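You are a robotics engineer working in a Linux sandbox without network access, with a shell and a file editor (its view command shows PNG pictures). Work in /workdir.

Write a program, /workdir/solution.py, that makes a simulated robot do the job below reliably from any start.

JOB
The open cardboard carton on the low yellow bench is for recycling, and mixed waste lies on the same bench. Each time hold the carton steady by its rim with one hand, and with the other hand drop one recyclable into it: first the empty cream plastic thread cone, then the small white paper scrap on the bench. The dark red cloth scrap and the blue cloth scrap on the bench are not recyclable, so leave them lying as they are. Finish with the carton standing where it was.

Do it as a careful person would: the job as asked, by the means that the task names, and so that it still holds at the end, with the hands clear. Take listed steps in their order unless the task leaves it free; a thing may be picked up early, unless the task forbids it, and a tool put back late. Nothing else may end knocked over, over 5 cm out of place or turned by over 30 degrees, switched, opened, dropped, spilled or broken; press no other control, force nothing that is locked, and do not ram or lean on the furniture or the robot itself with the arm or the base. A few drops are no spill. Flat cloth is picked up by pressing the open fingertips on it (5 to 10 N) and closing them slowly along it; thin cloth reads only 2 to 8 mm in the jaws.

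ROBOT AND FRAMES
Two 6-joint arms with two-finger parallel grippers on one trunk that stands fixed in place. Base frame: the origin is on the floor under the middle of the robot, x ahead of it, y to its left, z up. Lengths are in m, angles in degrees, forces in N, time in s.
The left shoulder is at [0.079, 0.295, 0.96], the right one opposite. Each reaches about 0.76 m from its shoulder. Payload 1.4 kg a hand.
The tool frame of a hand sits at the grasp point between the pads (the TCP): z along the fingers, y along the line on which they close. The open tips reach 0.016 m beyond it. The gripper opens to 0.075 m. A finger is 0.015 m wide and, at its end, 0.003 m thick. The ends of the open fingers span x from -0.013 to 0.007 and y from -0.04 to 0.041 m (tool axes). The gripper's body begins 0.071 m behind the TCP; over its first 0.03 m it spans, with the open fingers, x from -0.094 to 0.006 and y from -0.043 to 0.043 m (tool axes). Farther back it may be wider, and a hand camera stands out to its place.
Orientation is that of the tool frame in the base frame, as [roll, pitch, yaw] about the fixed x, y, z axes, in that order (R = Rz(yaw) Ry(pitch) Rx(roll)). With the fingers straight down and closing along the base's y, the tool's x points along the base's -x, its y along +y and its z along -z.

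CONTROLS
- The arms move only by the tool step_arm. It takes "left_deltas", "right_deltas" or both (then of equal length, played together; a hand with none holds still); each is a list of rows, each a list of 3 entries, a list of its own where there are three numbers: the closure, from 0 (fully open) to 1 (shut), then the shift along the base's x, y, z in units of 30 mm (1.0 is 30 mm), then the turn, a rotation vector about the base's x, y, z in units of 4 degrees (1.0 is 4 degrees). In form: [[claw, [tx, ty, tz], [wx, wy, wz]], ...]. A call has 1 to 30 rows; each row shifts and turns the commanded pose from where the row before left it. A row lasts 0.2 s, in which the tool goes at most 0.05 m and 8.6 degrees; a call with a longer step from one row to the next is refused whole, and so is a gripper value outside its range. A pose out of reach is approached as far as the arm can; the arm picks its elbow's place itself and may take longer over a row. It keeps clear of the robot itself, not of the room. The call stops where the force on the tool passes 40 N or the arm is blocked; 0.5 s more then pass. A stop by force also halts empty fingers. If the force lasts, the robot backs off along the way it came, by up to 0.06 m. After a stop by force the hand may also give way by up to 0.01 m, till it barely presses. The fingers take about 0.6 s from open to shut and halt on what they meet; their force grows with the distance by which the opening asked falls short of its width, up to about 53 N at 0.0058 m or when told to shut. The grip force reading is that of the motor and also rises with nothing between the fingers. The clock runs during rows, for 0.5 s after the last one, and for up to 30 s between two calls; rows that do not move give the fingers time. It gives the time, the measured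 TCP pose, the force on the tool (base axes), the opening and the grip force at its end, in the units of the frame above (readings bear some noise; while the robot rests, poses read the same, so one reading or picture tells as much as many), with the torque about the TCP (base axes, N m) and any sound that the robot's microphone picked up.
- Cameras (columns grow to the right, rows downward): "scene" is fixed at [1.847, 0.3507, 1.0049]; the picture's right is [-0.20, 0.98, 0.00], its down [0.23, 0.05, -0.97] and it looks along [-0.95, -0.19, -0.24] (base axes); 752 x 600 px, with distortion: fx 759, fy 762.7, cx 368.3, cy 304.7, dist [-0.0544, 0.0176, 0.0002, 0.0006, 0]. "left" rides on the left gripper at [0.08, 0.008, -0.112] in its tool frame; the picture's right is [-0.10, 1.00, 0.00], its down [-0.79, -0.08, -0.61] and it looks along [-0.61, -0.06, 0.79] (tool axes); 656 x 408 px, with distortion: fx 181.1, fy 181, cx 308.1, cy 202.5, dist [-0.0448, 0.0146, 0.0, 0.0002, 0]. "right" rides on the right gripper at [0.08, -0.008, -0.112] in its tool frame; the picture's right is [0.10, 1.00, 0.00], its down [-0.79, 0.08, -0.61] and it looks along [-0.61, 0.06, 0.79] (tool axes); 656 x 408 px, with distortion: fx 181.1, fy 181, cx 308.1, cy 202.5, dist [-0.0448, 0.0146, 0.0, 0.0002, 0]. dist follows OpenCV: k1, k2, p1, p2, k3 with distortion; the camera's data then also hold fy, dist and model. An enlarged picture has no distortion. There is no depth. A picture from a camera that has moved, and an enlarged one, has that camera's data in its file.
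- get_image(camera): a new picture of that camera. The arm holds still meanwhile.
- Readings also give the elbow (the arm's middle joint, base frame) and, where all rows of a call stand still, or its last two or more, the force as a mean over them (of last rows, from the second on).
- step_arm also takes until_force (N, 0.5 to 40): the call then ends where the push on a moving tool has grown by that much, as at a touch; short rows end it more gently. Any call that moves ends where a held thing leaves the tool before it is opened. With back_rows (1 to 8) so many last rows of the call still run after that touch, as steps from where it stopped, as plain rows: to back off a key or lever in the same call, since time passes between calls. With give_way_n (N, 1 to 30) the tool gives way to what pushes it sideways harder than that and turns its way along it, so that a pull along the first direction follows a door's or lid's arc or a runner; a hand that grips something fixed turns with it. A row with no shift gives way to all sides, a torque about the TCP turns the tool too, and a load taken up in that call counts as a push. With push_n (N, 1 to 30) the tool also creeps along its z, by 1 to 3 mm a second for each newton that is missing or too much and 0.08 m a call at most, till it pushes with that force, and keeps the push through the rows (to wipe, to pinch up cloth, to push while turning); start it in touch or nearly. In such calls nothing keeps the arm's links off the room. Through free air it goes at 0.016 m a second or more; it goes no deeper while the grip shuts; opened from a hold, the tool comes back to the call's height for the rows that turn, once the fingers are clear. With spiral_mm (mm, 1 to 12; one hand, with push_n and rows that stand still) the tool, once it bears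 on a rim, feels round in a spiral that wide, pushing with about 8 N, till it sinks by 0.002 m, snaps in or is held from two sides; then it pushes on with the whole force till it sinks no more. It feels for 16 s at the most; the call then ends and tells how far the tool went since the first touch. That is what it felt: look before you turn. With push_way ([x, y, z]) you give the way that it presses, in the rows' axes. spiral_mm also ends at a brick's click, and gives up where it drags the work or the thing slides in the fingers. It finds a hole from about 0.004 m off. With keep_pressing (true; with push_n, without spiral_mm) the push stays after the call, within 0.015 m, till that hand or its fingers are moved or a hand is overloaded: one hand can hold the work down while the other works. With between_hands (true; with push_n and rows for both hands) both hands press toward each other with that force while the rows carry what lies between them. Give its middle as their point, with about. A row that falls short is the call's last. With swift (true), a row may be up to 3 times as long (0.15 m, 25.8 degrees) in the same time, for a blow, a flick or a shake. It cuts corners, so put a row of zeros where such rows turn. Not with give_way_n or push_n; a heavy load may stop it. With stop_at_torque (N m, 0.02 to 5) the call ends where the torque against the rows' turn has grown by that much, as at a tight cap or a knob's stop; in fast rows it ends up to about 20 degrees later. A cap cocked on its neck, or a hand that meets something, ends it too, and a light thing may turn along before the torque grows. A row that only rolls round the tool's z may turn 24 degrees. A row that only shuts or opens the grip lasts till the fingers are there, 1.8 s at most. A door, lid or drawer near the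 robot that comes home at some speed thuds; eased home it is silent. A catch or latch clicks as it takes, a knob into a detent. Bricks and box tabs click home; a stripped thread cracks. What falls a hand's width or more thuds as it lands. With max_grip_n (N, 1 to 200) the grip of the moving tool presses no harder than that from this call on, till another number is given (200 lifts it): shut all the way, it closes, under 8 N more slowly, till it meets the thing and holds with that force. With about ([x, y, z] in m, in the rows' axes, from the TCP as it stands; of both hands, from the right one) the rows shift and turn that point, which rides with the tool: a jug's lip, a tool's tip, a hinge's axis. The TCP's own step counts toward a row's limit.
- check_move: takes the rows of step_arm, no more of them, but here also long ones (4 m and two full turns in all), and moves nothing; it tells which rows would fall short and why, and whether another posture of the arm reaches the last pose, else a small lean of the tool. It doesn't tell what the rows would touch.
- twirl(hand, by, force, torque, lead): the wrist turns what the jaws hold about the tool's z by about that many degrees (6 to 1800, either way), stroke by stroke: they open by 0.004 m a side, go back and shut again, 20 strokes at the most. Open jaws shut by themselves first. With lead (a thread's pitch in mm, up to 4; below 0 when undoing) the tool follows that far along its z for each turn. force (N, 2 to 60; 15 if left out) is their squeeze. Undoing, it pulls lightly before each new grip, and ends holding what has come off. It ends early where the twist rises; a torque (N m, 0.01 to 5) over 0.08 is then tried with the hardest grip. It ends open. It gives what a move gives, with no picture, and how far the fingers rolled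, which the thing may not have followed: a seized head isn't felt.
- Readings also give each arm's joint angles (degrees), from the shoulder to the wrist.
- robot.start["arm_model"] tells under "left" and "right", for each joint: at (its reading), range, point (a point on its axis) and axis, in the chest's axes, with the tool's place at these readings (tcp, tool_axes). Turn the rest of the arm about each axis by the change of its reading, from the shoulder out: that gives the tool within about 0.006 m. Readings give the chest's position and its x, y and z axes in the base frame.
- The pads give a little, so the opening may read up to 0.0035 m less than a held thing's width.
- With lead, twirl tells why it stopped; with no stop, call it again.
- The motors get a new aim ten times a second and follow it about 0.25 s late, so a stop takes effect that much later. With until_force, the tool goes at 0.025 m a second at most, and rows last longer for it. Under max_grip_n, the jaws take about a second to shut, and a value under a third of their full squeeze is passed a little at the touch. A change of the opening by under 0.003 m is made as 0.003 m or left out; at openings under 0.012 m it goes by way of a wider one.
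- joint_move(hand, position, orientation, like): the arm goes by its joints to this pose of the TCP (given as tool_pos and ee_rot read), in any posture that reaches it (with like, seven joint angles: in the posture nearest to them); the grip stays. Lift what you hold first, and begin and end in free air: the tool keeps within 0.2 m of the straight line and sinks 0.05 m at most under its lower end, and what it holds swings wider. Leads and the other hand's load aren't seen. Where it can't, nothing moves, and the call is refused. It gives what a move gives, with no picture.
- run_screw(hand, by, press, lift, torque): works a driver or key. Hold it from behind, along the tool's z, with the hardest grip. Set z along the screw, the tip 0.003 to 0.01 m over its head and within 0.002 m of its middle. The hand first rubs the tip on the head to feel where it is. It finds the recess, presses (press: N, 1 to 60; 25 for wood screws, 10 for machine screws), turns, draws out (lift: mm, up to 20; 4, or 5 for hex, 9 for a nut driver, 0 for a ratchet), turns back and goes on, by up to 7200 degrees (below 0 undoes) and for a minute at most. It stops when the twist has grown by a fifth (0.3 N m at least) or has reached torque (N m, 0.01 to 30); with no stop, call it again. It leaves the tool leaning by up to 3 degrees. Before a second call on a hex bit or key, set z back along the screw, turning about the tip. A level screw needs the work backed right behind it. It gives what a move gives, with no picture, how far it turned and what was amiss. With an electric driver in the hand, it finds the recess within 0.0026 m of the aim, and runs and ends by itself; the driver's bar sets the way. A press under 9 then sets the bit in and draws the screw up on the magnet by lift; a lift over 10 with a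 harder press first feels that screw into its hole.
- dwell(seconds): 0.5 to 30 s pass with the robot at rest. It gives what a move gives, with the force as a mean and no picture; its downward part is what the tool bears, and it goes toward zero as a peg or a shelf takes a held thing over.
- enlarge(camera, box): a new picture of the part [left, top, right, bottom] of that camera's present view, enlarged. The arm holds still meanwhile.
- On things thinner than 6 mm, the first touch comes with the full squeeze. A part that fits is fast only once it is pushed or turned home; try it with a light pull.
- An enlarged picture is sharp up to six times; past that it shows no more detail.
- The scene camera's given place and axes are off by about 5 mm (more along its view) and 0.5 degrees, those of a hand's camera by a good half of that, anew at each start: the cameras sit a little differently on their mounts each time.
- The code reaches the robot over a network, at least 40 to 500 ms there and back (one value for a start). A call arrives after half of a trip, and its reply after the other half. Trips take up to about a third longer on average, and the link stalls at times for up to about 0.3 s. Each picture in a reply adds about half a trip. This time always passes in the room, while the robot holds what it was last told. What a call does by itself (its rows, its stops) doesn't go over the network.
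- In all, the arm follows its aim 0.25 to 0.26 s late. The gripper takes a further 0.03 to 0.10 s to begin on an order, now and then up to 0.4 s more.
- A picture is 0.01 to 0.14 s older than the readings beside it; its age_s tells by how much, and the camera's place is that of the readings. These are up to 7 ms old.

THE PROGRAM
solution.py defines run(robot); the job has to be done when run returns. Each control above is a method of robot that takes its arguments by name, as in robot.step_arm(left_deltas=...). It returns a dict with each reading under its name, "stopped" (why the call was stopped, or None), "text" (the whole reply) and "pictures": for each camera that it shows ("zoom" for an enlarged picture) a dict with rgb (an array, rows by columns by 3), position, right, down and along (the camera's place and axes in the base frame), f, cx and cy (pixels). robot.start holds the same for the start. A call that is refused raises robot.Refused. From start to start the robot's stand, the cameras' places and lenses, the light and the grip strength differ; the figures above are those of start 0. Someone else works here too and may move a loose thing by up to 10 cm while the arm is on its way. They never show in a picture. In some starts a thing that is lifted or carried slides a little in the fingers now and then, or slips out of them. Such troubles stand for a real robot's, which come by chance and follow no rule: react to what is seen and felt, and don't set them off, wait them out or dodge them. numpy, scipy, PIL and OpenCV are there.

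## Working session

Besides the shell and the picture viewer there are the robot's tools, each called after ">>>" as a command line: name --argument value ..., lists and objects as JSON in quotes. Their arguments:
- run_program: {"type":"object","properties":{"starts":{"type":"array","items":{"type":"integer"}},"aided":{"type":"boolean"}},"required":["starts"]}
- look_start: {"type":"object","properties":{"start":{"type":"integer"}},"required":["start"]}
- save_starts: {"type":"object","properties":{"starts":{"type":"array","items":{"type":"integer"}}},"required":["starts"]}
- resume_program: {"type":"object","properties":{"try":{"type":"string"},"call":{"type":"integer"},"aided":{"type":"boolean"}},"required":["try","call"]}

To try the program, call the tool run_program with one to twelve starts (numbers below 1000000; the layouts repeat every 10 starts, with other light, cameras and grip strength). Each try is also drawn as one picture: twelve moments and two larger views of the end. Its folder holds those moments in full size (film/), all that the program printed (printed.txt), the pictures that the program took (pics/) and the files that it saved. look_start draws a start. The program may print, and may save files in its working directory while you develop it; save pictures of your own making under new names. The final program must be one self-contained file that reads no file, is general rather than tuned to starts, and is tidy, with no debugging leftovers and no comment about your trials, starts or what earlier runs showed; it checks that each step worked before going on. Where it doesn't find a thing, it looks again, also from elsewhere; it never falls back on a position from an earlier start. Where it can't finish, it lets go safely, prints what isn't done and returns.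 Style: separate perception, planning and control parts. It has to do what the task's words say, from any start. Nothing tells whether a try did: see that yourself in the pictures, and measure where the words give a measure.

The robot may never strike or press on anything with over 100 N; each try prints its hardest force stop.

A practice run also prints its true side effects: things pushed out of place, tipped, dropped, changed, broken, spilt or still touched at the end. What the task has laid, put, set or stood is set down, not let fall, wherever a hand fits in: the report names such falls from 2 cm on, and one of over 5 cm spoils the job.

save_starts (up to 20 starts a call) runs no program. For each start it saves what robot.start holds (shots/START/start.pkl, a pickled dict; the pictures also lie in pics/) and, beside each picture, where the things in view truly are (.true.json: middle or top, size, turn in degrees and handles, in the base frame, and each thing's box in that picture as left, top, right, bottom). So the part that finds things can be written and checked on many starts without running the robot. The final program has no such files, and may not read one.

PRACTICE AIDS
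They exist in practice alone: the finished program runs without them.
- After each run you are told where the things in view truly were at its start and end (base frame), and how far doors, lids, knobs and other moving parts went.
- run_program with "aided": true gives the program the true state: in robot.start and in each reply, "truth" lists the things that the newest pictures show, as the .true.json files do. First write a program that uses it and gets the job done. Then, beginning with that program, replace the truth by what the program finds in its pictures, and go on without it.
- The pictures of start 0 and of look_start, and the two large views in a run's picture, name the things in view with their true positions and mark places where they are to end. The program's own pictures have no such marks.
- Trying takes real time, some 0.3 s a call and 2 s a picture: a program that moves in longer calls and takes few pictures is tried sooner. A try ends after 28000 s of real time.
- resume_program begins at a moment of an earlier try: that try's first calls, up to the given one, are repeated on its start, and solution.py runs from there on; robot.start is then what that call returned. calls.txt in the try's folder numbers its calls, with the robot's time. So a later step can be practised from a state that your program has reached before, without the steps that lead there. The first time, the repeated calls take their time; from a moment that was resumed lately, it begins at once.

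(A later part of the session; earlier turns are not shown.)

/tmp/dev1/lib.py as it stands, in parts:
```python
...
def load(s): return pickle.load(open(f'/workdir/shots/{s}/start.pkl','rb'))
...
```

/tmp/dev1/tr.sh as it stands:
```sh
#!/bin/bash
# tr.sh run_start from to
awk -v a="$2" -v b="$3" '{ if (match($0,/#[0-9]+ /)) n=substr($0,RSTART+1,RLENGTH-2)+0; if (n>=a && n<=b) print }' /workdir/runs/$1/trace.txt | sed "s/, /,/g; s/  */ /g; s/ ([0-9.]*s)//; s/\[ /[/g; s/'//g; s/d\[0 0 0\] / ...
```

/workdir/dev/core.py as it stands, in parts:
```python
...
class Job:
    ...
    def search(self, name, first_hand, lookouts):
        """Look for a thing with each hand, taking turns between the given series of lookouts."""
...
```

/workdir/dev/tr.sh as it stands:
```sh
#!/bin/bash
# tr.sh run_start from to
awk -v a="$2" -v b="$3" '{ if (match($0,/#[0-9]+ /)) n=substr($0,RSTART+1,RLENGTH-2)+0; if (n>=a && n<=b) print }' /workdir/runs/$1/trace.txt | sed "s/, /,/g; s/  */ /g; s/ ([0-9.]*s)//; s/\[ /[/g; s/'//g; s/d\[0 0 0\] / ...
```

>>> run_program --starts '[20,21,22,23,24]' --aided true

```text
start 20: the program ran to its end; ended at 324 s after 171 calls; force stops 0; side effects: scrap on the floor; cone empty on the floor; scrap was dropped, not set down; picture: runs/011_start20/film.png
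truly, at the start (base frame, m): open thread carton middle [0.422, 0.028, 0.501], turned -84.0 degrees; empty thread cone middle [0.38, -0.13, 0.457], turned -90.0 degrees; paper scrap middle [0.37, 0.22, 0.404], turned -90.0 degrees; cloth scrap middle [0.49, 0.25, 0.403], turned -90.0 degrees; cloth scrap middle [0.529, 0.18, 0.403], turned -90.0 degrees; coverstitch machine power switch middle [0.35, 0.39, 0.639], turned to 0.0 degrees (shut 0.0, open 90.0); coverstitch machine stitch dial middle [0.32, 0.5, 0.88], turned to 70.0 degrees (shut 0.0, open 140.0); coverstitch machine looper cover middle [0.19, 0.478, 0.772], turned to 0.0 degrees (shut 0.0, open 85.0); coverstitch machine third tension knob middle [0.26, 0.509, 0.999], turned to 90.0 degrees (shut 0.0, open 180.0); coverstitch machine second tension knob middle [0.21, 0.509, 1.002], turned to 90.0 degrees (shut 0.0, open 180.0); coverstitch machine first tension knob middle [0.16, 0.509, 1.005], turned to 90.0 degrees (shut 0.0, open 180.0)
truly, at the end (base frame, m): open thread carton middle [0.422, 0.03, 0.501], turned -84.0 degrees; empty thread cone middle [0.222, -0.25, 0.023], turned 91.0 degrees; paper scrap middle [0.106, 0.244, 0.004], turned 139.0 degrees; cloth scrap middle [0.49, 0.25, 0.403], turned -90.0 degrees; cloth scrap middle [0.529, 0.18, 0.403], turned -90.0 degrees; coverstitch machine power switch middle [0.35, 0.39, 0.639], turned to 0.0 degrees (shut 0.0, open 90.0); coverstitch machine looper cover middle [0.19, 0.478, 0.772], turned to 0.0 degrees (shut 0.0, open 85.0); coverstitch machine stitch dial middle [0.32, 0.5, 0.88], turned to 70.0 degrees (shut 0.0, open 140.0); coverstitch machine third tension knob middle [0.26, 0.509, 0.999], turned to 90.0 degrees (shut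 0.0, open 180.0); coverstitch machine second tension knob middle [0.21, 0.509, 1.002], turned to 90.0 degrees (shut 0.0, open 180.0); bundle bench middle [0.445, 0.035, 0.29], turned -90.0 degrees; coverstitch machine first tension knob middle [0.16, 0.509, 1.005], turned to 90.0 degrees (shut 0.0, open 180.0)
truly, parts that move: coverstitch machine power switch turns from 0 (shut) to 90 (open) degrees: 0 at the start, 0 to 0 on the way, 0 at the end; coverstitch machine stitch dial turns from 0 (shut) to 140 (open) degrees: 70 at the start, 70 to 70 on the way, 70 at the end; coverstitch machine looper cover turns from 0 (shut) to 85 (open) degrees: 0 at the start, 0 to 0 on the way, 0 at the end; coverstitch machine third tension knob turns from 0 (shut) to 180 (open) degrees: 90 at the start, 90 to 90 on the way, 90 at the end; coverstitch machine second tension knob turns from 0 (shut) to 180 (open) degrees: 90 at the start, 90 to 90 on the way, 90 at the end; coverstitch machine first tension knob turns from 0 (shut) to 180 (open) degrees: 90 at the start, 90 to 90 on the way, 90 at the end; coverstitch machine needle bar slides from 0 (shut) to 24 (open) mm: 0 at the start, 0 to 0 on the way, 0 at the end; coverstitch machine table treadle turns from 0 (shut) to 14 (open) degrees: -0 at the start, -0 to -0 on the way, -0 at the end
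Starting over with the thread cone: let go for a test.
Starting over with the thread cone: let go for a test.
Starting over with the thread cone: the thread cone is no longer seen where it was.
Starting over with the thread cone: the thread cone is no longer seen where it was.
Starting over with the thread cone: the thread cone is no longer seen where it was.
Starting over with the thread cone: the thread cone is no longer seen where it was.
Starting over with the thread cone: the thread cone is no longer seen where it was.
FAILED the thread cone could not be brought into the carton
Starting over with the paper scrap: let go for a test.
Starting over with the paper scrap: let go for a test.
FAILED the paper scrap is not found

start 21: the program ran to its end; ended at 315 s after 179 calls; force stops 0; side effects: scrap on the floor; cone empty on the floor; cone empty was dropped, not set down; scrap was dropped, not set down; picture: runs/011_start21/film.png
truly, at the start (base frame, m): open thread carton middle [0.522, 0.028, 0.501], turned -84.0 degrees; empty thread cone middle [0.48, -0.13, 0.457], turned -90.0 degrees; paper scrap middle [0.47, 0.22, 0.404], turned -90.0 degrees; cloth scrap middle [0.59, 0.25, 0.403], turned -90.0 degrees; cloth scrap middle [0.629, 0.18, 0.403], turned -90.0 degrees; coverstitch machine power switch middle [0.45, 0.39, 0.639], turned to 0.0 degrees (shut 0.0, open 90.0); coverstitch machine looper cover middle [0.29, 0.478, 0.772], turned to 0.0 degrees (shut 0.0, open 85.0); coverstitch machine stitch dial middle [0.42, 0.5, 0.88], turned to 70.0 degrees (shut 0.0, open 140.0); coverstitch machine third tension knob middle [0.36, 0.509, 0.999], turned to 90.0 degrees (shut 0.0, open 180.0); coverstitch machine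 second tension knob middle [0.31, 0.509, 1.002], turned to 90.0 degrees (shut 0.0, open 180.0); coverstitch machine first tension knob middle [0.26, 0.509, 1.005], turned to 90.0 degrees (shut 0.0, open 180.0); coverstitch machine needle bar middle [0.17, 0.55, 0.886], slid to 0.0 (shut 0.0, open 0.024); coverstitch machine hand wheel middle [0.497, 0.57, 0.93], turned to -0.0 degrees (shut 0.0, open 360.0); coverstitch machine presser foot middle [0.17, 0.565, 0.863], slid to 0.012 (shut 0.0, open 0.012)
truly, at the end (base frame, m): open thread carton middle [0.523, 0.033, 0.501], turned -85.0 degrees; empty thread cone middle [0.183, -0.143, 0.068], turned -88.0 degrees; paper scrap middle [0.299, 0.304, 0.004], turned 15.0 degrees; cloth scrap middle [0.59, 0.25, 0.403], turned -90.0 degrees; cloth scrap middle [0.629, 0.18, 0.403], turned -90.0 degrees; coverstitch machine power switch middle [0.45, 0.39, 0.639], turned to 0.0 degrees (shut 0.0, open 90.0); coverstitch machine looper cover middle [0.29, 0.478, 0.772], turned to 0.0 degrees (shut 0.0, open 85.0); coverstitch machine stitch dial middle [0.42, 0.5, 0.88], turned to 70.0 degrees (shut 0.0, open 140.0); coverstitch machine hand wheel middle [0.497, 0.57, 0.93], turned to -0.0 degrees (shut 0.0, open 360.0); coverstitch machine third tension knob middle [0.36, 0.509, 0.999], turned to 90.0 degrees (shut 0.0, open 180.0); coverstitch machine second tension knob middle [0.31, 0.509, 1.002], turned to 90.0 degrees (shut 0.0, open 180.0); bundle bench middle [0.545, 0.035, 0.29], turned -90.0 degrees; coverstitch machine first tension knob middle [0.26, 0.509, 1.005], turned to 90.0 degrees (shut 0.0, open 180.0); coverstitch machine needle bar middle [0.17, 0.55, 0.886], slid to 0.0 (shut 0.0, open 0.024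)
truly, parts that move: coverstitch machine power switch turns from 0 (shut) to 90 (open) degrees: 0 at the start, 0 to 0 on the way, 0 at the end; coverstitch machine looper cover turns from 0 (shut) to 85 (open) degrees: 0 at the start, 0 to 0 on the way, 0 at the end; coverstitch machine stitch dial turns from 0 (shut) to 140 (open) degrees: 70 at the start, 70 to 70 on the way, 70 at the end; coverstitch machine third tension knob turns from 0 (shut) to 180 (open) degrees: 90 at the start, 90 to 90 on the way, 90 at the end; coverstitch machine second tension knob turns from 0 (shut) to 180 (open) degrees: 90 at the start, 90 to 90 on the way, 90 at the end; coverstitch machine first tension knob turns from 0 (shut) to 180 (open) degrees: 90 at the start, 90 to 90 on the way, 90 at the end; coverstitch machine needle bar slides from 0 (shut) to 24 (open) mm: 0 at the start, 0 to 0 on the way, 0 at the end; coverstitch machine hand wheel turns from 0 (shut) to 360 (open) degrees: -0 at the start, -0 to -0 on the way, -0 at the end
Starting over with the thread cone: let go for a test.
Starting over with the thread cone: let go for a test.
Starting over with the thread cone: the thread cone is no longer seen where it was.
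Starting over with the thread cone: there is no clear pose within reach to look at the bench.
Starting over with the thread cone: the thread cone is no longer seen where it was.
Starting over with the thread cone: the thread cone is no longer seen where it was.
Starting over with the thread cone: the thread cone is no longer seen where it was.
FAILED the thread cone could not be brought into the carton
Starting over with the paper scrap: let go for a test.
Starting over with the paper scrap: let go for a test.
FAILED the paper scrap is not found

start 22: the program ran to its end; ended at 417 s after 224 calls; force stops 0; side effects: cone empty on the floor; picture: runs/011_start22/film.png
truly, at the start (base frame, m): open thread carton middle [0.472, 0.028, 0.501], turned -84.0 degrees; empty thread cone middle [0.43, -0.13, 0.457], turned -90.0 degrees; paper scrap middle [0.42, 0.22, 0.404], turned -90.0 degrees; cloth scrap middle [0.54, 0.25, 0.403], turned -90.0 degrees; cloth scrap middle [0.579, 0.18, 0.403], turned -90.0 degrees; coverstitch machine stitch dial middle [0.37, 0.5, 0.88], turned to 70.0 degrees (shut 0.0, open 140.0); coverstitch machine third tension knob middle [0.31, 0.509, 0.999], turned to 90.0 degrees (shut 0.0, open 180.0); coverstitch machine looper cover middle [0.24, 0.478, 0.772], turned to 0.0 degrees (shut 0.0, open 85.0); coverstitch machine second tension knob middle [0.26, 0.509, 1.002], turned to 90.0 degrees (shut 0.0, open 180.0); coverstitch machine first tension knob middle [0.21, 0.509, 1.005], turned to 90.0 degrees (shut 0.0, open 180.0); coverstitch machine power switch middle [0.4, 0.39, 0.639], turned to 0.0 degrees (shut 0.0, open 90.0); coverstitch machine hand wheel middle [0.447, 0.57, 0.93], turned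 to -0.0 degrees (shut 0.0, open 360.0); coverstitch machine needle bar middle [0.12, 0.55, 0.886], slid to 0.0 (shut 0.0, open 0.024); coverstitch machine presser foot middle [0.12, 0.565, 0.863], slid to 0.012 (shut 0.0, open 0.012)
truly, at the end (base frame, m): open thread carton middle [0.472, 0.028, 0.501], turned -85.0 degrees; empty thread cone middle [0.713, -0.611, 0.022], turned -150.0 degrees; paper scrap middle [0.437, 0.178, 0.404], turned -103.0 degrees; cloth scrap middle [0.54, 0.25, 0.403], turned -90.0 degrees; cloth scrap middle [0.579, 0.18, 0.403], turned -90.0 degrees; coverstitch machine power switch middle [0.4, 0.39, 0.639], turned to 0.0 degrees (shut 0.0, open 90.0); coverstitch machine looper cover middle [0.24, 0.478, 0.772], turned to 0.0 degrees (shut 0.0, open 85.0); coverstitch machine stitch dial middle [0.37, 0.5, 0.88], turned to 70.0 degrees (shut 0.0, open 140.0); coverstitch machine third tension knob middle [0.31, 0.509, 0.999], turned to 90.0 degrees (shut 0.0, open 180.0); coverstitch machine hand wheel middle [0.447, 0.57, 0.93], turned to -0.0 degrees (shut 0.0, open 360.0); coverstitch machine second tension knob middle [0.26, 0.509, 1.002], turned to 90.0 degrees (shut 0.0, open 180.0); bundle bench middle [0.495, 0.035, 0.29], turned -90.0 degrees; coverstitch machine first tension knob middle [0.21, 0.509, 1.005], turned to 90.0 degrees (shut 0.0, open 180.0)
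truly, parts that move: coverstitch machine stitch dial turns from 0 (shut) to 140 (open) degrees: 70 at the start, 70 to 70 on the way, 70 at the end; coverstitch machine third tension knob turns from 0 (shut) to 180 (open) degrees: 90 at the start, 90 to 90 on the way, 90 at the end; coverstitch machine looper cover turns from 0 (shut) to 85 (open) degrees: 0 at the start, 0 to 0 on the way, 0 at the end; coverstitch machine second tension knob turns from 0 (shut) to 180 (open) degrees: 90 at the start, 90 to 90 on the way, 90 at the end; coverstitch machine first tension knob turns from 0 (shut) to 180 (open) degrees: 90 at the start, 90 to 90 on the way, 90 at the end; coverstitch machine power switch turns from 0 (shut) to 90 (open) degrees: 0 at the start, 0 to 0 on the way, 0 at the end; coverstitch machine hand wheel turns from 0 (shut) to 360 (open) degrees: -0 at the start, -0 to -0 on the way, -0 at the end; coverstitch machine needle bar slides from 0 (shut) to 24 (open) mm: 0 at the start, 0 to 0 on the way, 0 at the end
Starting over with the thread cone: let go for a test.
Starting over with the thread cone: let go for a test.
Starting over with the thread cone: the thread cone is no longer seen where it was.
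Starting over with the thread cone: the thread cone is no longer seen where it was.
Starting over with the thread cone: the thread cone is no longer seen where it was.
Starting over with the thread cone: the thread cone is no longer seen where it was.
Starting over with the thread cone: the thread cone is no longer seen where it was.
FAILED the thread cone could not be brought into the carton
Starting over with the paper scrap: let go for a test.
Starting over with the paper scrap: let go for a test.
Starting over with the paper scrap: the left arm was stopped: stopped in row 4 (left hand): the held thing left the tool; the commanded pose is now the measured one.
Starting over with the paper scrap: the left arm was stopped: stopped in row 4 (left hand): the held thing left the tool; the commanded pose is now the measured one.
Starting over with the paper scrap: there is no clear pose within reach to take the paper scrap.
Starting over with the paper scrap: the left arm was stopped: stopped in row 4 (left hand): the held thing left the tool; the commanded pose is now the measured one.
Starting over with the paper scrap: there is no clear pose within reach to take the paper scrap.
FAILED the paper scrap could not be brought into the carton

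start 23: the program ran to its end; ended at 291 s after 158 calls; force stops 0; side effects: scrap on the floor; scrap was dropped, not set down; picture: runs/011_start23/film.png
truly, at the start (base frame, m): open thread carton middle [0.422, 0.028, 0.501], turned -84.0 degrees; empty thread cone middle [0.38, -0.13, 0.457], turned -90.0 degrees; paper scrap middle [0.37, 0.22, 0.404], turned -90.0 degrees; cloth scrap middle [0.49, 0.25, 0.403], turned -90.0 degrees; cloth scrap middle [0.529, 0.18, 0.403], turned -90.0 degrees; coverstitch machine power switch middle [0.35, 0.39, 0.639], turned to 0.0 degrees (shut 0.0, open 90.0); coverstitch machine stitch dial middle [0.32, 0.5, 0.88], turned to 70.0 degrees (shut 0.0, open 140.0); coverstitch machine looper cover middle [0.19, 0.478, 0.772], turned to 0.0 degrees (shut 0.0, open 85.0); coverstitch machine third tension knob middle [0.26, 0.509, 0.999], turned to 90.0 degrees (shut 0.0, open 180.0); coverstitch machine second tension knob middle [0.21, 0.509, 1.002], turned to 90.0 degrees (shut 0.0, open 180.0); coverstitch machine hand wheel middle [0.397, 0.57, 0.93], turned to -0.0 degrees (shut 0.0, open 360.0); coverstitch machine first tension knob middle [0.16, 0.509, 1.005], turned to 90.0 degrees (shut 0.0, open 180.0)
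truly, at the end (base frame, m): open thread carton middle [0.422, 0.03, 0.501], turned -85.0 degrees; empty thread cone middle [0.405, 0.056, 0.427], turned -86.0 degrees; paper scrap middle [0.244, 0.227, 0.004], turned -73.0 degrees; cloth scrap middle [0.49, 0.25, 0.403], turned -90.0 degrees; cloth scrap middle [0.529, 0.18, 0.403], turned -90.0 degrees; coverstitch machine power switch middle [0.35, 0.39, 0.639], turned to 0.0 degrees (shut 0.0, open 90.0); coverstitch machine looper cover middle [0.19, 0.478, 0.772], turned to 0.0 degrees (shut 0.0, open 85.0); coverstitch machine stitch dial middle [0.32, 0.5, 0.88], turned to 70.0 degrees (shut 0.0, open 140.0); coverstitch machine third tension knob middle [0.26, 0.509, 0.999], turned to 90.0 degrees (shut 0.0, open 180.0); coverstitch machine hand wheel middle [0.397, 0.57, 0.93], turned to -0.0 degrees (shut 0.0, open 360.0); coverstitch machine second tension knob middle [0.21, 0.509, 1.002], turned to 90.0 degrees (shut 0.0, open 180.0); bundle bench middle [0.445, 0.035, 0.29], turned -90.0 degrees; coverstitch machine first tension knob middle [0.16, 0.509, 1.005], turned to 90.0 degrees (shut 0.0, open 180.0)
truly, parts that move: coverstitch machine power switch turns from 0 (shut) to 90 (open) degrees: 0 at the start, 0 to 0 on the way, 0 at the end; coverstitch machine stitch dial turns from 0 (shut) to 140 (open) degrees: 70 at the start, 70 to 70 on the way, 70 at the end; coverstitch machine looper cover turns from 0 (shut) to 85 (open) degrees: 0 at the start, 0 to 0 on the way, 0 at the end; coverstitch machine third tension knob turns from 0 (shut) to 180 (open) degrees: 90 at the start, 90 to 90 on the way, 90 at the end; coverstitch machine second tension knob turns from 0 (shut) to 180 (open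) degrees: 90 at the start, 90 to 90 on the way, 90 at the end; coverstitch machine hand wheel turns from 0 (shut) to 360 (open) degrees: -0 at the start, -0 to -0 on the way, -0 at the end; coverstitch machine first tension knob turns from 0 (shut) to 180 (open) degrees: 90 at the start, 90 to 90 on the way, 90 at the end; coverstitch machine table treadle turns from 0 (shut) to 14 (open) degrees: -0 at the start, -0 to -0 on the way, -0 at the end
Starting over with the thread cone: let go for a test.
Starting over with the thread cone: let go for a test.
Starting over with the paper scrap: let go for a test.
Starting over with the paper scrap: let go for a test.
FAILED the paper scrap is not found

start 24: the program ran to its end; ended at 420 s after 207 calls; force stops 0; side effects: cone empty on the floor; picture: runs/011_start24/film.png
truly, at the start (base frame, m): open thread carton middle [0.522, 0.028, 0.501], turned -84.0 degrees; empty thread cone middle [0.48, -0.13, 0.457], turned -90.0 degrees; paper scrap middle [0.47, 0.22, 0.404], turned -90.0 degrees; cloth scrap middle [0.59, 0.25, 0.403], turned -90.0 degrees; cloth scrap middle [0.629, 0.18, 0.403], turned -90.0 degrees; coverstitch machine power switch middle [0.45, 0.39, 0.639], turned to 0.0 degrees (shut 0.0, open 90.0); coverstitch machine stitch dial middle [0.42, 0.5, 0.88], turned to 70.0 degrees (shut 0.0, open 140.0); coverstitch machine looper cover middle [0.29, 0.478, 0.772], turned to 0.0 degrees (shut 0.0, open 85.0); coverstitch machine third tension knob middle [0.36, 0.509, 0.999], turned to 90.0 degrees (shut 0.0, open 180.0); coverstitch machine hand wheel middle [0.497, 0.57, 0.93], turned to -0.0 degrees (shut 0.0, open 360.0)
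truly, at the end (base frame, m): open thread carton middle [0.522, 0.033, 0.501], turned -84.0 degrees; empty thread cone middle [0.439, -0.521, 0.022], turned -152.0 degrees; paper scrap middle [0.608, 0.08, 0.408], turned 69.0 degrees; cloth scrap middle [0.59, 0.25, 0.403], turned -90.0 degrees; cloth scrap middle [0.629, 0.18, 0.403], turned -90.0 degrees; coverstitch machine power switch middle [0.45, 0.39, 0.639], turned to 0.0 degrees (shut 0.0, open 90.0); coverstitch machine stitch dial middle [0.42, 0.5, 0.88], turned to 70.0 degrees (shut 0.0, open 140.0); coverstitch machine hand wheel middle [0.497, 0.57, 0.93], turned to -0.0 degrees (shut 0.0, open 360.0); coverstitch machine third tension knob middle [0.36, 0.509, 0.999], turned to 90.0 degrees (shut 0.0, open 180.0); bundle bench middle [0.545, 0.035, 0.29], turned -90.0 degrees
truly, parts that move: coverstitch machine power switch turns from 0 (shut) to 90 (open) degrees: 0 at the start, 0 to 0 on the way, 0 at the end; coverstitch machine stitch dial turns from 0 (shut) to 140 (open) degrees: 70 at the start, 70 to 70 on the way, 70 at the end; coverstitch machine looper cover turns from 0 (shut) to 85 (open) degrees: 0 at the start, 0 to 0 on the way, 0 at the end; coverstitch machine third tension knob turns from 0 (shut) to 180 (open) degrees: 90 at the start, 90 to 90 on the way, 90 at the end; coverstitch machine hand wheel turns from 0 (shut) to 360 (open) degrees: -0 at the start, -0 to -0 on the way, -0 at the end; coverstitch machine table treadle turns from 0 (shut) to 14 (open) degrees: -0 at the start, -0 to -0 on the way, -0 at the end
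Starting over with the thread cone: let go for a test.
Starting over with the thread cone: let go for a test.
Starting over with the thread cone: there is no clear pose within reach to look at the bench.
FAILED the thread cone is not found
Starting over with the paper scrap: let go for a test.
Starting over with the paper scrap: the paper scrap is not in the left hand.
Starting over with the paper scrap: the left arm was stopped: stopped in row 12 (left hand): the held thing left the tool; the commanded pose is now the measured one.
```

```bash
cd /workdir; cat > dev/ev.py <<'EOF'
"""Short event list of a run, with the truth in the carton's frame."""
import sys,re,numpy as np
c,s=np.cos(np.radians(6)),np.sin(np.radians(6));R=np.array([[c,-s,0],[s,c,0],[0,0,1]])
key=sys.argv[1]
for d in sys.argv[2:]:
    print(d);T={};last=None;on=key=='cone'
    for l in open(d+'/trace.txt'):
        if ' truth ' in l:
            t={o[0]:o for o in eval(l.split('truth',1)[1])}
            if 'cart' in t: O=np.r_[t['cart'][1][:2],.4]+[.0233,.0366,0]
            T={k:(((np.array(o[1])-O)@R*1000).round().astype(int).tolist(),o[2],o[3]) for k,o in t.items()};continue
        if 'find_thing' in l: on=key in l
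        if not on: continue
        if 'find_thing' in l:
            l=l.replace('find_thing','').replace('thread cone','').replace('paper scrap','').replace('z[0. 0. 1.]','')
            if T.get(key[:3] if key=='paper' else key)!=last: last=T.get(key[:3] if key=='paper' else key);l=l.strip()+f' TRUE {last}'
            elif 'None' in l: continue
        elif not re.search('FAULT|choose take|left the tool|SETBACK',l): continue
        print(' ',re.sub(' +',' ',re.sub(r'\([0-9.]+s\)','',l)).replace('choose take the ','').replace(', ',',').strip()[:125])
EOF
python3 dev/ev.py cone runs/011_start2[0134]; python3 dev/ev.py paper runs/011_start2[24]
```

```text
runs/011_start20
  #4 bench [ -83.9 -187.1 0. ] TRUE ([-85,-187,57],-90.0,0)
  thread cone: [ -85 -188 96] h36 t31 l0.0 open 0.06 gap [0.011]
  #19 bench [ -85.3 -186.4 0. ]
  FAULT thread cone 5 of 21 [ -98 -193 242] h35 t31 l0.0
  #32 bench [-107.8 -192.7 0. ] TRUE ([-109,-192,57],-88.0,0)
  thread cone: [-109 -194 79] h36 t45 l0.0 open 0.07 gap [0.017]
  #35 bench [-108.1 -191.6 0. ]
  FAULT thread cone 5 of 20 [-131 -186 223] h35 t37 l0.2
  #51 bench [ 89.7 -295.1 28. ] z[ 0.4 0.91 -0.1 ] TRUE ([-255,-290,-377],91.0,96)
  #56 bench [ 89.5 -300. 28. ] z[ 0.4 0.91 -0.1 ]
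  #61 bench [ 89.7 -299.8 28. ] z[ 0.4 0.91 -0.1 ]
  #66 bench [ 95.1 -302.1 28. ] z[ 0.31 0.95 -0.1 ]
  #71 bench [ 95.6 -305. 28. ] z[ 0.31 0.95 -0.1 ]
  #76 bench [-118.8 166.3 0. ]
runs/011_start21
  #4 bench [ -84.1 -186.9 0. ] TRUE ([-85,-187,57],-90.0,0)
  thread cone: [ -86 -188 87] h30 t38 l5.0 open 0.06 gap [0.013]
  #21 bench [ -85.6 -188.1 0. ]
  FAULT thread cone 5 of 20 [-101 -195 233] h30 t37 l5.5
  #34 bench [-110.3 -185.2 0. ] TRUE ([-111,-186,57],-88.0,0)
  thread cone: [-112 -186 87] h32 t45 l0.0 open 0.07 gap [0.012]
  #37 bench [-110. -184.6 0. ]
  FAULT thread cone 6 of 21 [-128 -191 253] h32 t44 l0.5
  #50 bench [ 91. -302.8 28. ] z[ 0.4 0.91 -0.1 ] TRUE ([-382,-170,-332],-88.0,99)
  #55 bench [ 62.9 299.9 28. ] z[-0.74 -0.67 -0.1 ]
  choose SETBACK there is no clear pose within reach to look at the bench
  #73 bench [159.1 110.2 28. ] z[ 0. 0.99 -0.1 ] TRUE ([-382,-169,-332],-88.0,99)
  #75 bench None TRUE None
  #78 bench [164.2 121.1 28. ] z[-0.1 0.99 -0.1 ] TRUE ([-382,-169,-332],-88.0,99)
  #80 bench None TRUE None
  #83 bench [164.7 124.5 28. ] z[-0.1 0.99 -0.1 ] TRUE ([-382,-169,-332],-88.0,99)
  #85 bench None TRUE None
  #88 bench [164.2 121. 28. ] z[-0.1 0.99 -0.1 ] TRUE ([-382,-170,-332],-88.0,99)
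runs/011_start23
  #4 bench [ -84. -187.1 0. ] TRUE ([-85,-187,57],-90.0,0)
  thread cone: [ -85 -188 96] h37 t31 l0.0 open 0.06 gap [0.013]
  #21 bench [ -86.4 -190.5 0. ] TRUE ([-85,-188,57],-90.0,0)
  FAULT thread cone 1 of 20 [ -98 -198 152] h37 t30 l0.3
  #34 bench [-102. -198.9 0. ] TRUE ([-104,-199,57],-91.0,0)
  thread cone: [-103 -200 79] h37 t38 l0.0 open 0.07 gap [0.015]
  #37 bench [-107.6 -202.8 0. ]
  FAULT thread cone 0 of 22 [-123 -211 115] h37 t37 l0.5
  #49 bench [-116.3 -208.1 0. ] TRUE ([-119,-208,57],-93.0,0)
  thread cone: [-118 -209 79] h21 t38 l0.0 open 0.07 gap [0.021]
  #52 bench [-122. -208.7 0. ]
  #71 inside [20.2 -7. 28. ] z[-0.99 0. -0.1 ] TRUE ([-42,-6,27],-86.0,96)
runs/011_start24
  #4 bench [ -84.2 -186.7 0. ] TRUE ([-85,-187,57],-90.0,0)
  #15 t28.3 l n2 c0.97 d[0 0 0] {'max_grip_n': 200} p[0.4502,0.1244,0.5921] F[1.0,-0.3,1.0] w0.0025 g57.9 stopped in row 2 (lef
  thread cone: [ -86 -188 87] h32 t38 l5.0 open 0.06 gap [0.013]
  #22 bench [ -87. -188.5 0. ] TRUE ([-85,-188,57],-90.0,0)
  FAULT thread cone 1 of 19 [ -94 -189 147] h33 t39 l5.6
  #36 bench [ -95.2 -189.4 0. ] TRUE ([-96,-190,57],-91.0,0)
  thread cone: [ -97 -190 79] h33 t38 l5.0 open 0.06 gap [0.012]
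  #39 bench [ -96.4 -190. 0. ]
  FAULT thread cone 12 of 22 [ -53 -146 324] h30 t48 l0.1
  #52 bench [ 22.3 274.4 28. ] z[ 0.86 -0.5 -0.1 ] TRUE ([-167,-572,-378],-152.0,99)
  choose SETBACK there is no clear pose within reach to look at the bench
  #72 bench None TRUE ([-167,-573,-378],-152.0,99)
runs/011_start22
  #104 bench [-59.2 160. 0. ] TRUE ([-59,161,4],-90.0,0)
  paper scrap: [-60 160 16] h4 t15 l0.0 open 0.06 gap [0.026]
  #120 bench [-58.9 160.1 0. ] TRUE ([-59,162,4],-90.0,0)
  #124 bench [-59.5 159.8 0. ]
  FAULT paper scrap 5 of 19 [-86 168 131] h4 t14 l0.2
  #137 bench [-92.7 169. 0. ] TRUE ([-92,170,4],-83.0,0)
  paper scrap: [-94 169 16] h3 t15 l0.0 open 0.06 gap [0.035]
  #140 bench [-92.9 168.6 0. ]
  #143 bench [-93.7 168.1 0. ]
  FAULT paper scrap 15 of 21 [-30 112 259] h-31 t23 l-0.0
  #159 bench [-37.7 120.3 0. ] TRUE ([-36,120,4],-119.0,0)
  paper scrap: [-36 122 16] h22 t3 l-5.0 open 0.05 gap [0.004]
  #162 bench [-36.7 118.8 0. ]
  #165 bench [-37.5 118.6 0. ]
  #170 t317.2 l n4 c1.00 d[-3 0 30] p[0.4276,0.1832,0.4309] F[3.9,-1.5,-5.3] w0.0066 g0.0 stopped in row 4 (left hand): the hel
  #176 bench [-41.6 123. 0. ] TRUE ([-40,123,4],-112.0,0)
  paper scrap: [-40 125 16] h20 t3 l-5.0 open 0.05 gap [0.006]
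  #179 bench [-41.4 121.9 0. ]
  #183 bench [-41. 121.9 0. ]
  #190 t352.2 l n4 c1.00 d[-2 2 30] p[0.4224,0.1849,0.428] F[-4.7,0.0,5.4] w0.0191 g0.1 stopped in row 4 (left hand): the held 
  #196 bench [-44. 120.5 0. ] TRUE ([-42,120,4],-106.0,0)
  choose SETBACK there is no clear pose within reach to take the paper scrap
  #198 bench [-41.8 120.2 0. ]
  paper scrap: [-40 122 16] h24 t3 l-5.0 open 0.05 gap [0.004]
  #201 bench [-43.6 118.8 0. ]
  #205 bench [-43.7 118.9 0. ]
  #211 t392.3 l n4 c1.00 d[-4 2 30] p[0.423,0.1807,0.4307] F[-0.1,0.1,0.4] w0.0242 g0.0 stopped in row 4 (left hand): the held 
  #217 bench [-48.4 119. 0. ] TRUE ([-46,119,4],-103.0,0)
  choose SETBACK there is no clear pose within reach to take the paper scrap
  #219 bench [-48.2 119. 0. ]
runs/011_start24
  #106 bench [-57.6 159.4 0. ] TRUE ([-59,160,4],-90.0,0)
  paper scrap: [-59 159 16] h4 t15 l0.0 open 0.06 gap [0.025]
  #125 bench [-59. 156.9 0. ] TRUE ([-59,158,4],-90.0,0)
  #129 bench [-59.2 157.4 0. ]
  FAULT paper scrap 0 of 21 [-78 164 32] h4 t15 l0.5
  #143 bench [-85.7 165.9 0. ] TRUE ([-84,167,4],-89.0,0)
  paper scrap: [-87 166 16] h-6 t15 l0.0 open 0.06 gap [0.025]
  #146 bench [-86.1 164.1 0. ]
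  #149 bench [-86.9 165. 0. ]
  #163 bench [-103.9 164.1 0. ] TRUE ([-104,164,4],-145.0,0)
  paper scrap: [-105 164 16] h9 t15 l0.0 open 0.06 gap [0.03]
  #166 bench [-105.7 162.1 0. ]
  #169 bench [-105.7 162.2 0. ]
  #175 t353.4 l n12 c1.00 d[ 33 -20 214] p[0.4449,0.2047,0.6531] F[3.6,-0.5,-1.3] w0.0196 g0.1 stopped in row 12 (left hand): t
  #179 bench [-60.5 138.9 0. ] TRUE ([-60,141,4],55.0,0)
  paper scrap: [-67 145 13] h-41 t45 l0.0 open 0.05 gap [0.012]
  #182 bench [-60.8 141.9 0. ]
  #186 bench [-58.6 138.2 0. ] TRUE ([-61,142,4],55.0,0)
  #205 inside [66.8 4.1 0. ] TRUE ([63,4,8],69.0,0)
```

```bash
cd /workdir; grep -h -A1 "max_grip_n': 200" runs/011*/trace.txt | grep -v "^--" | sed 's/  */ /g; s/.*F\[[^]]*\]//; s/.*dwell//; s/, (0.0[67].*//' | paste - - | cut -c1-150 | sort | uniq -c | head -14; dev/tr.sh 011_start24 149 157 | grep -v "truth\|cloths"| cut -c1-130;  dev/tr.sh 011_start24 169 174 | grep -v "truth\|cloths"| cut -c1-130; dev/tr.sh 011_start22 165 169 | grep -v "truth\|cloths"| cut -c1-130; python3 -c "
import json;print([o for o in json.load(open('/workdir/shots/0/pics/000_left.true.json'))['things'] if 'paper' in o['name']])"
```

```text
      1  w0.0025 g57.9 stopped in row 2 (left hand): the held thing left the tool; the commanded pose is now the measured one {'stopped in row 2 (left hand)':
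      1  w0.0026 g51.3 	 [(0.0026, 51.2)
      1  w0.0027 g6.2 	 [(0.0027, 6.5)
      1  w0.003 g3.7 	 [(0.003, 3.7)
      1  w0.0033 g0.3 	 [(0.0033, 0.2)
look #149 left [0.5436,0.0704,0.3979] [5.7 -1.5 -2.6 1. ] q1.00 at [-88 163 28] h-6 t16 l-0.6
find_thing #149 paper scrap bench [-86.9 165. 0. ] z[0. 0. 1.]
 #150 t301.8 l n1 c0.20 d[0 2 -9] p[0.4397,0.2256,0.4175] F[-4.1,0.0,4.8] w0.0596 g0.1 
 #151 t302.9 l n1 c0.20 d[0 0 3] p[0.4379,0.2262,0.4176] F[3.7,-1.0,-2.6] w0.0596 g0.0 
 #152 t303.9 l n1 c0.20 d[1 0 3] p[0.4318,0.2275,0.4162] F[2.2,-0.7,-2.9] w0.0596 g0.0 
 #153 t305.1 l n2 c0.20 d[6 -1 4] p[0.4323,0.2272,0.4171] F[-0.7,-0.5,-1.3] w0.0596 g0.1 
 #154 t306.4 l n2 c0.20 d[6 -1 3] p[0.4398,0.2256,0.4202] F[-1.9,0.6,-0.8] w0.0596 g0.0 
 #155 t308.6 l n6 c0.20 {push_n: 3.0,push_way: [0,0,-1]} p[0.4521,0.2234,0.4141] F[-6.8,0.8,11.2] w0.0596 g0.0 
 #156 t313.3 l n2 c1.00 {max_grip_n: 5.0} p[0.4581,0.2223,0.414] F[0.4,0.0,2.6] w0.0 g2.5 
 #157 t314.6 dwell [(0.0,2.2),(0.0231,4.7)] 
look #169 left [0.5439,0.0709,0.3972] [5.7 -1.5 -2.5 0.9] q0.98 at [-108 159 31] h9 t15 l-0.2
find_thing #169 paper scrap bench [-105.7 162.2 0. ] z[0. 0. 1.]
 #170 t339.5 l n1 c0.20 d[1 2 -8] p[0.4221,0.2211,0.4194] F[-3.0,0.8,5.2] w0.0598 g0.2 
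 #171 t341.6 l n6 c0.20 {push_n: 3.0,push_way: [0,0,-1]} p[0.4226,0.2211,0.4146] F[-4.4,0.3,8.2] w0.0597 g0.0 
 #172 t344.6 l n2 c1.00 {max_grip_n: 5.0} p[0.4277,0.2198,0.4144] F[-2.2,1.4,5.4] w0.0336 g5.4 
 #173 t346.0 dwell [(0.0336,6.3),(0.0231,5.3)] 
 #174 t347.5 l n3 c1.00 d[-9 -2 28] p[0.405,0.2234,0.4315] F[3.7,-1.3,-6.6] w0.0335 g5.6 
choose let go over the carton: [60 0 200] h-28 t31 l0.0 open 0.0335 gap [0.027]
route [[-123,166,259],[72,27,259],[60,0,259]] gap 0.029
look #165 left [0.493,0.0627,0.4007] [6.5 -1.7 0.2 0.3] q1.00 at [-38 123 29] h22 t4 l-5.3
find_thing #165 paper scrap bench [-37.5 118.6 0. ] z[0. 0. 1.]
 #166 t309.3 l n1 c0.33 d[1 0 -8] p[0.4431,0.1797,0.4221] F[-5.7,1.8,7.2] w0.051 g0.0 
 #167 t311.2 l n6 c0.33 {push_n: 3.0,push_way: [0,0,-1]} p[0.4436,0.18,0.4166] F[-3.8,1.4,8.0] w0.051 g0.3 
 #168 t313.3 l n2 c1.00 {max_grip_n: 5.0} p[0.4445,0.1801,0.4162] F[4.3,-0.6,2.1] w0.037 g4.7 
 #169 t314.5 dwell [(0.037,5.0),(0.0198,5.6)] 
[{'name': 'paper scrap', 'centre': [0.37, 0.22, 0.404], 'size': [0.031, 0.033, 0.008], 'yaw': -90.0, 'tilt': 0, 'foot_top_z': [0.4, 0.408], 'box': [298, 120, 308, 131]}]
```

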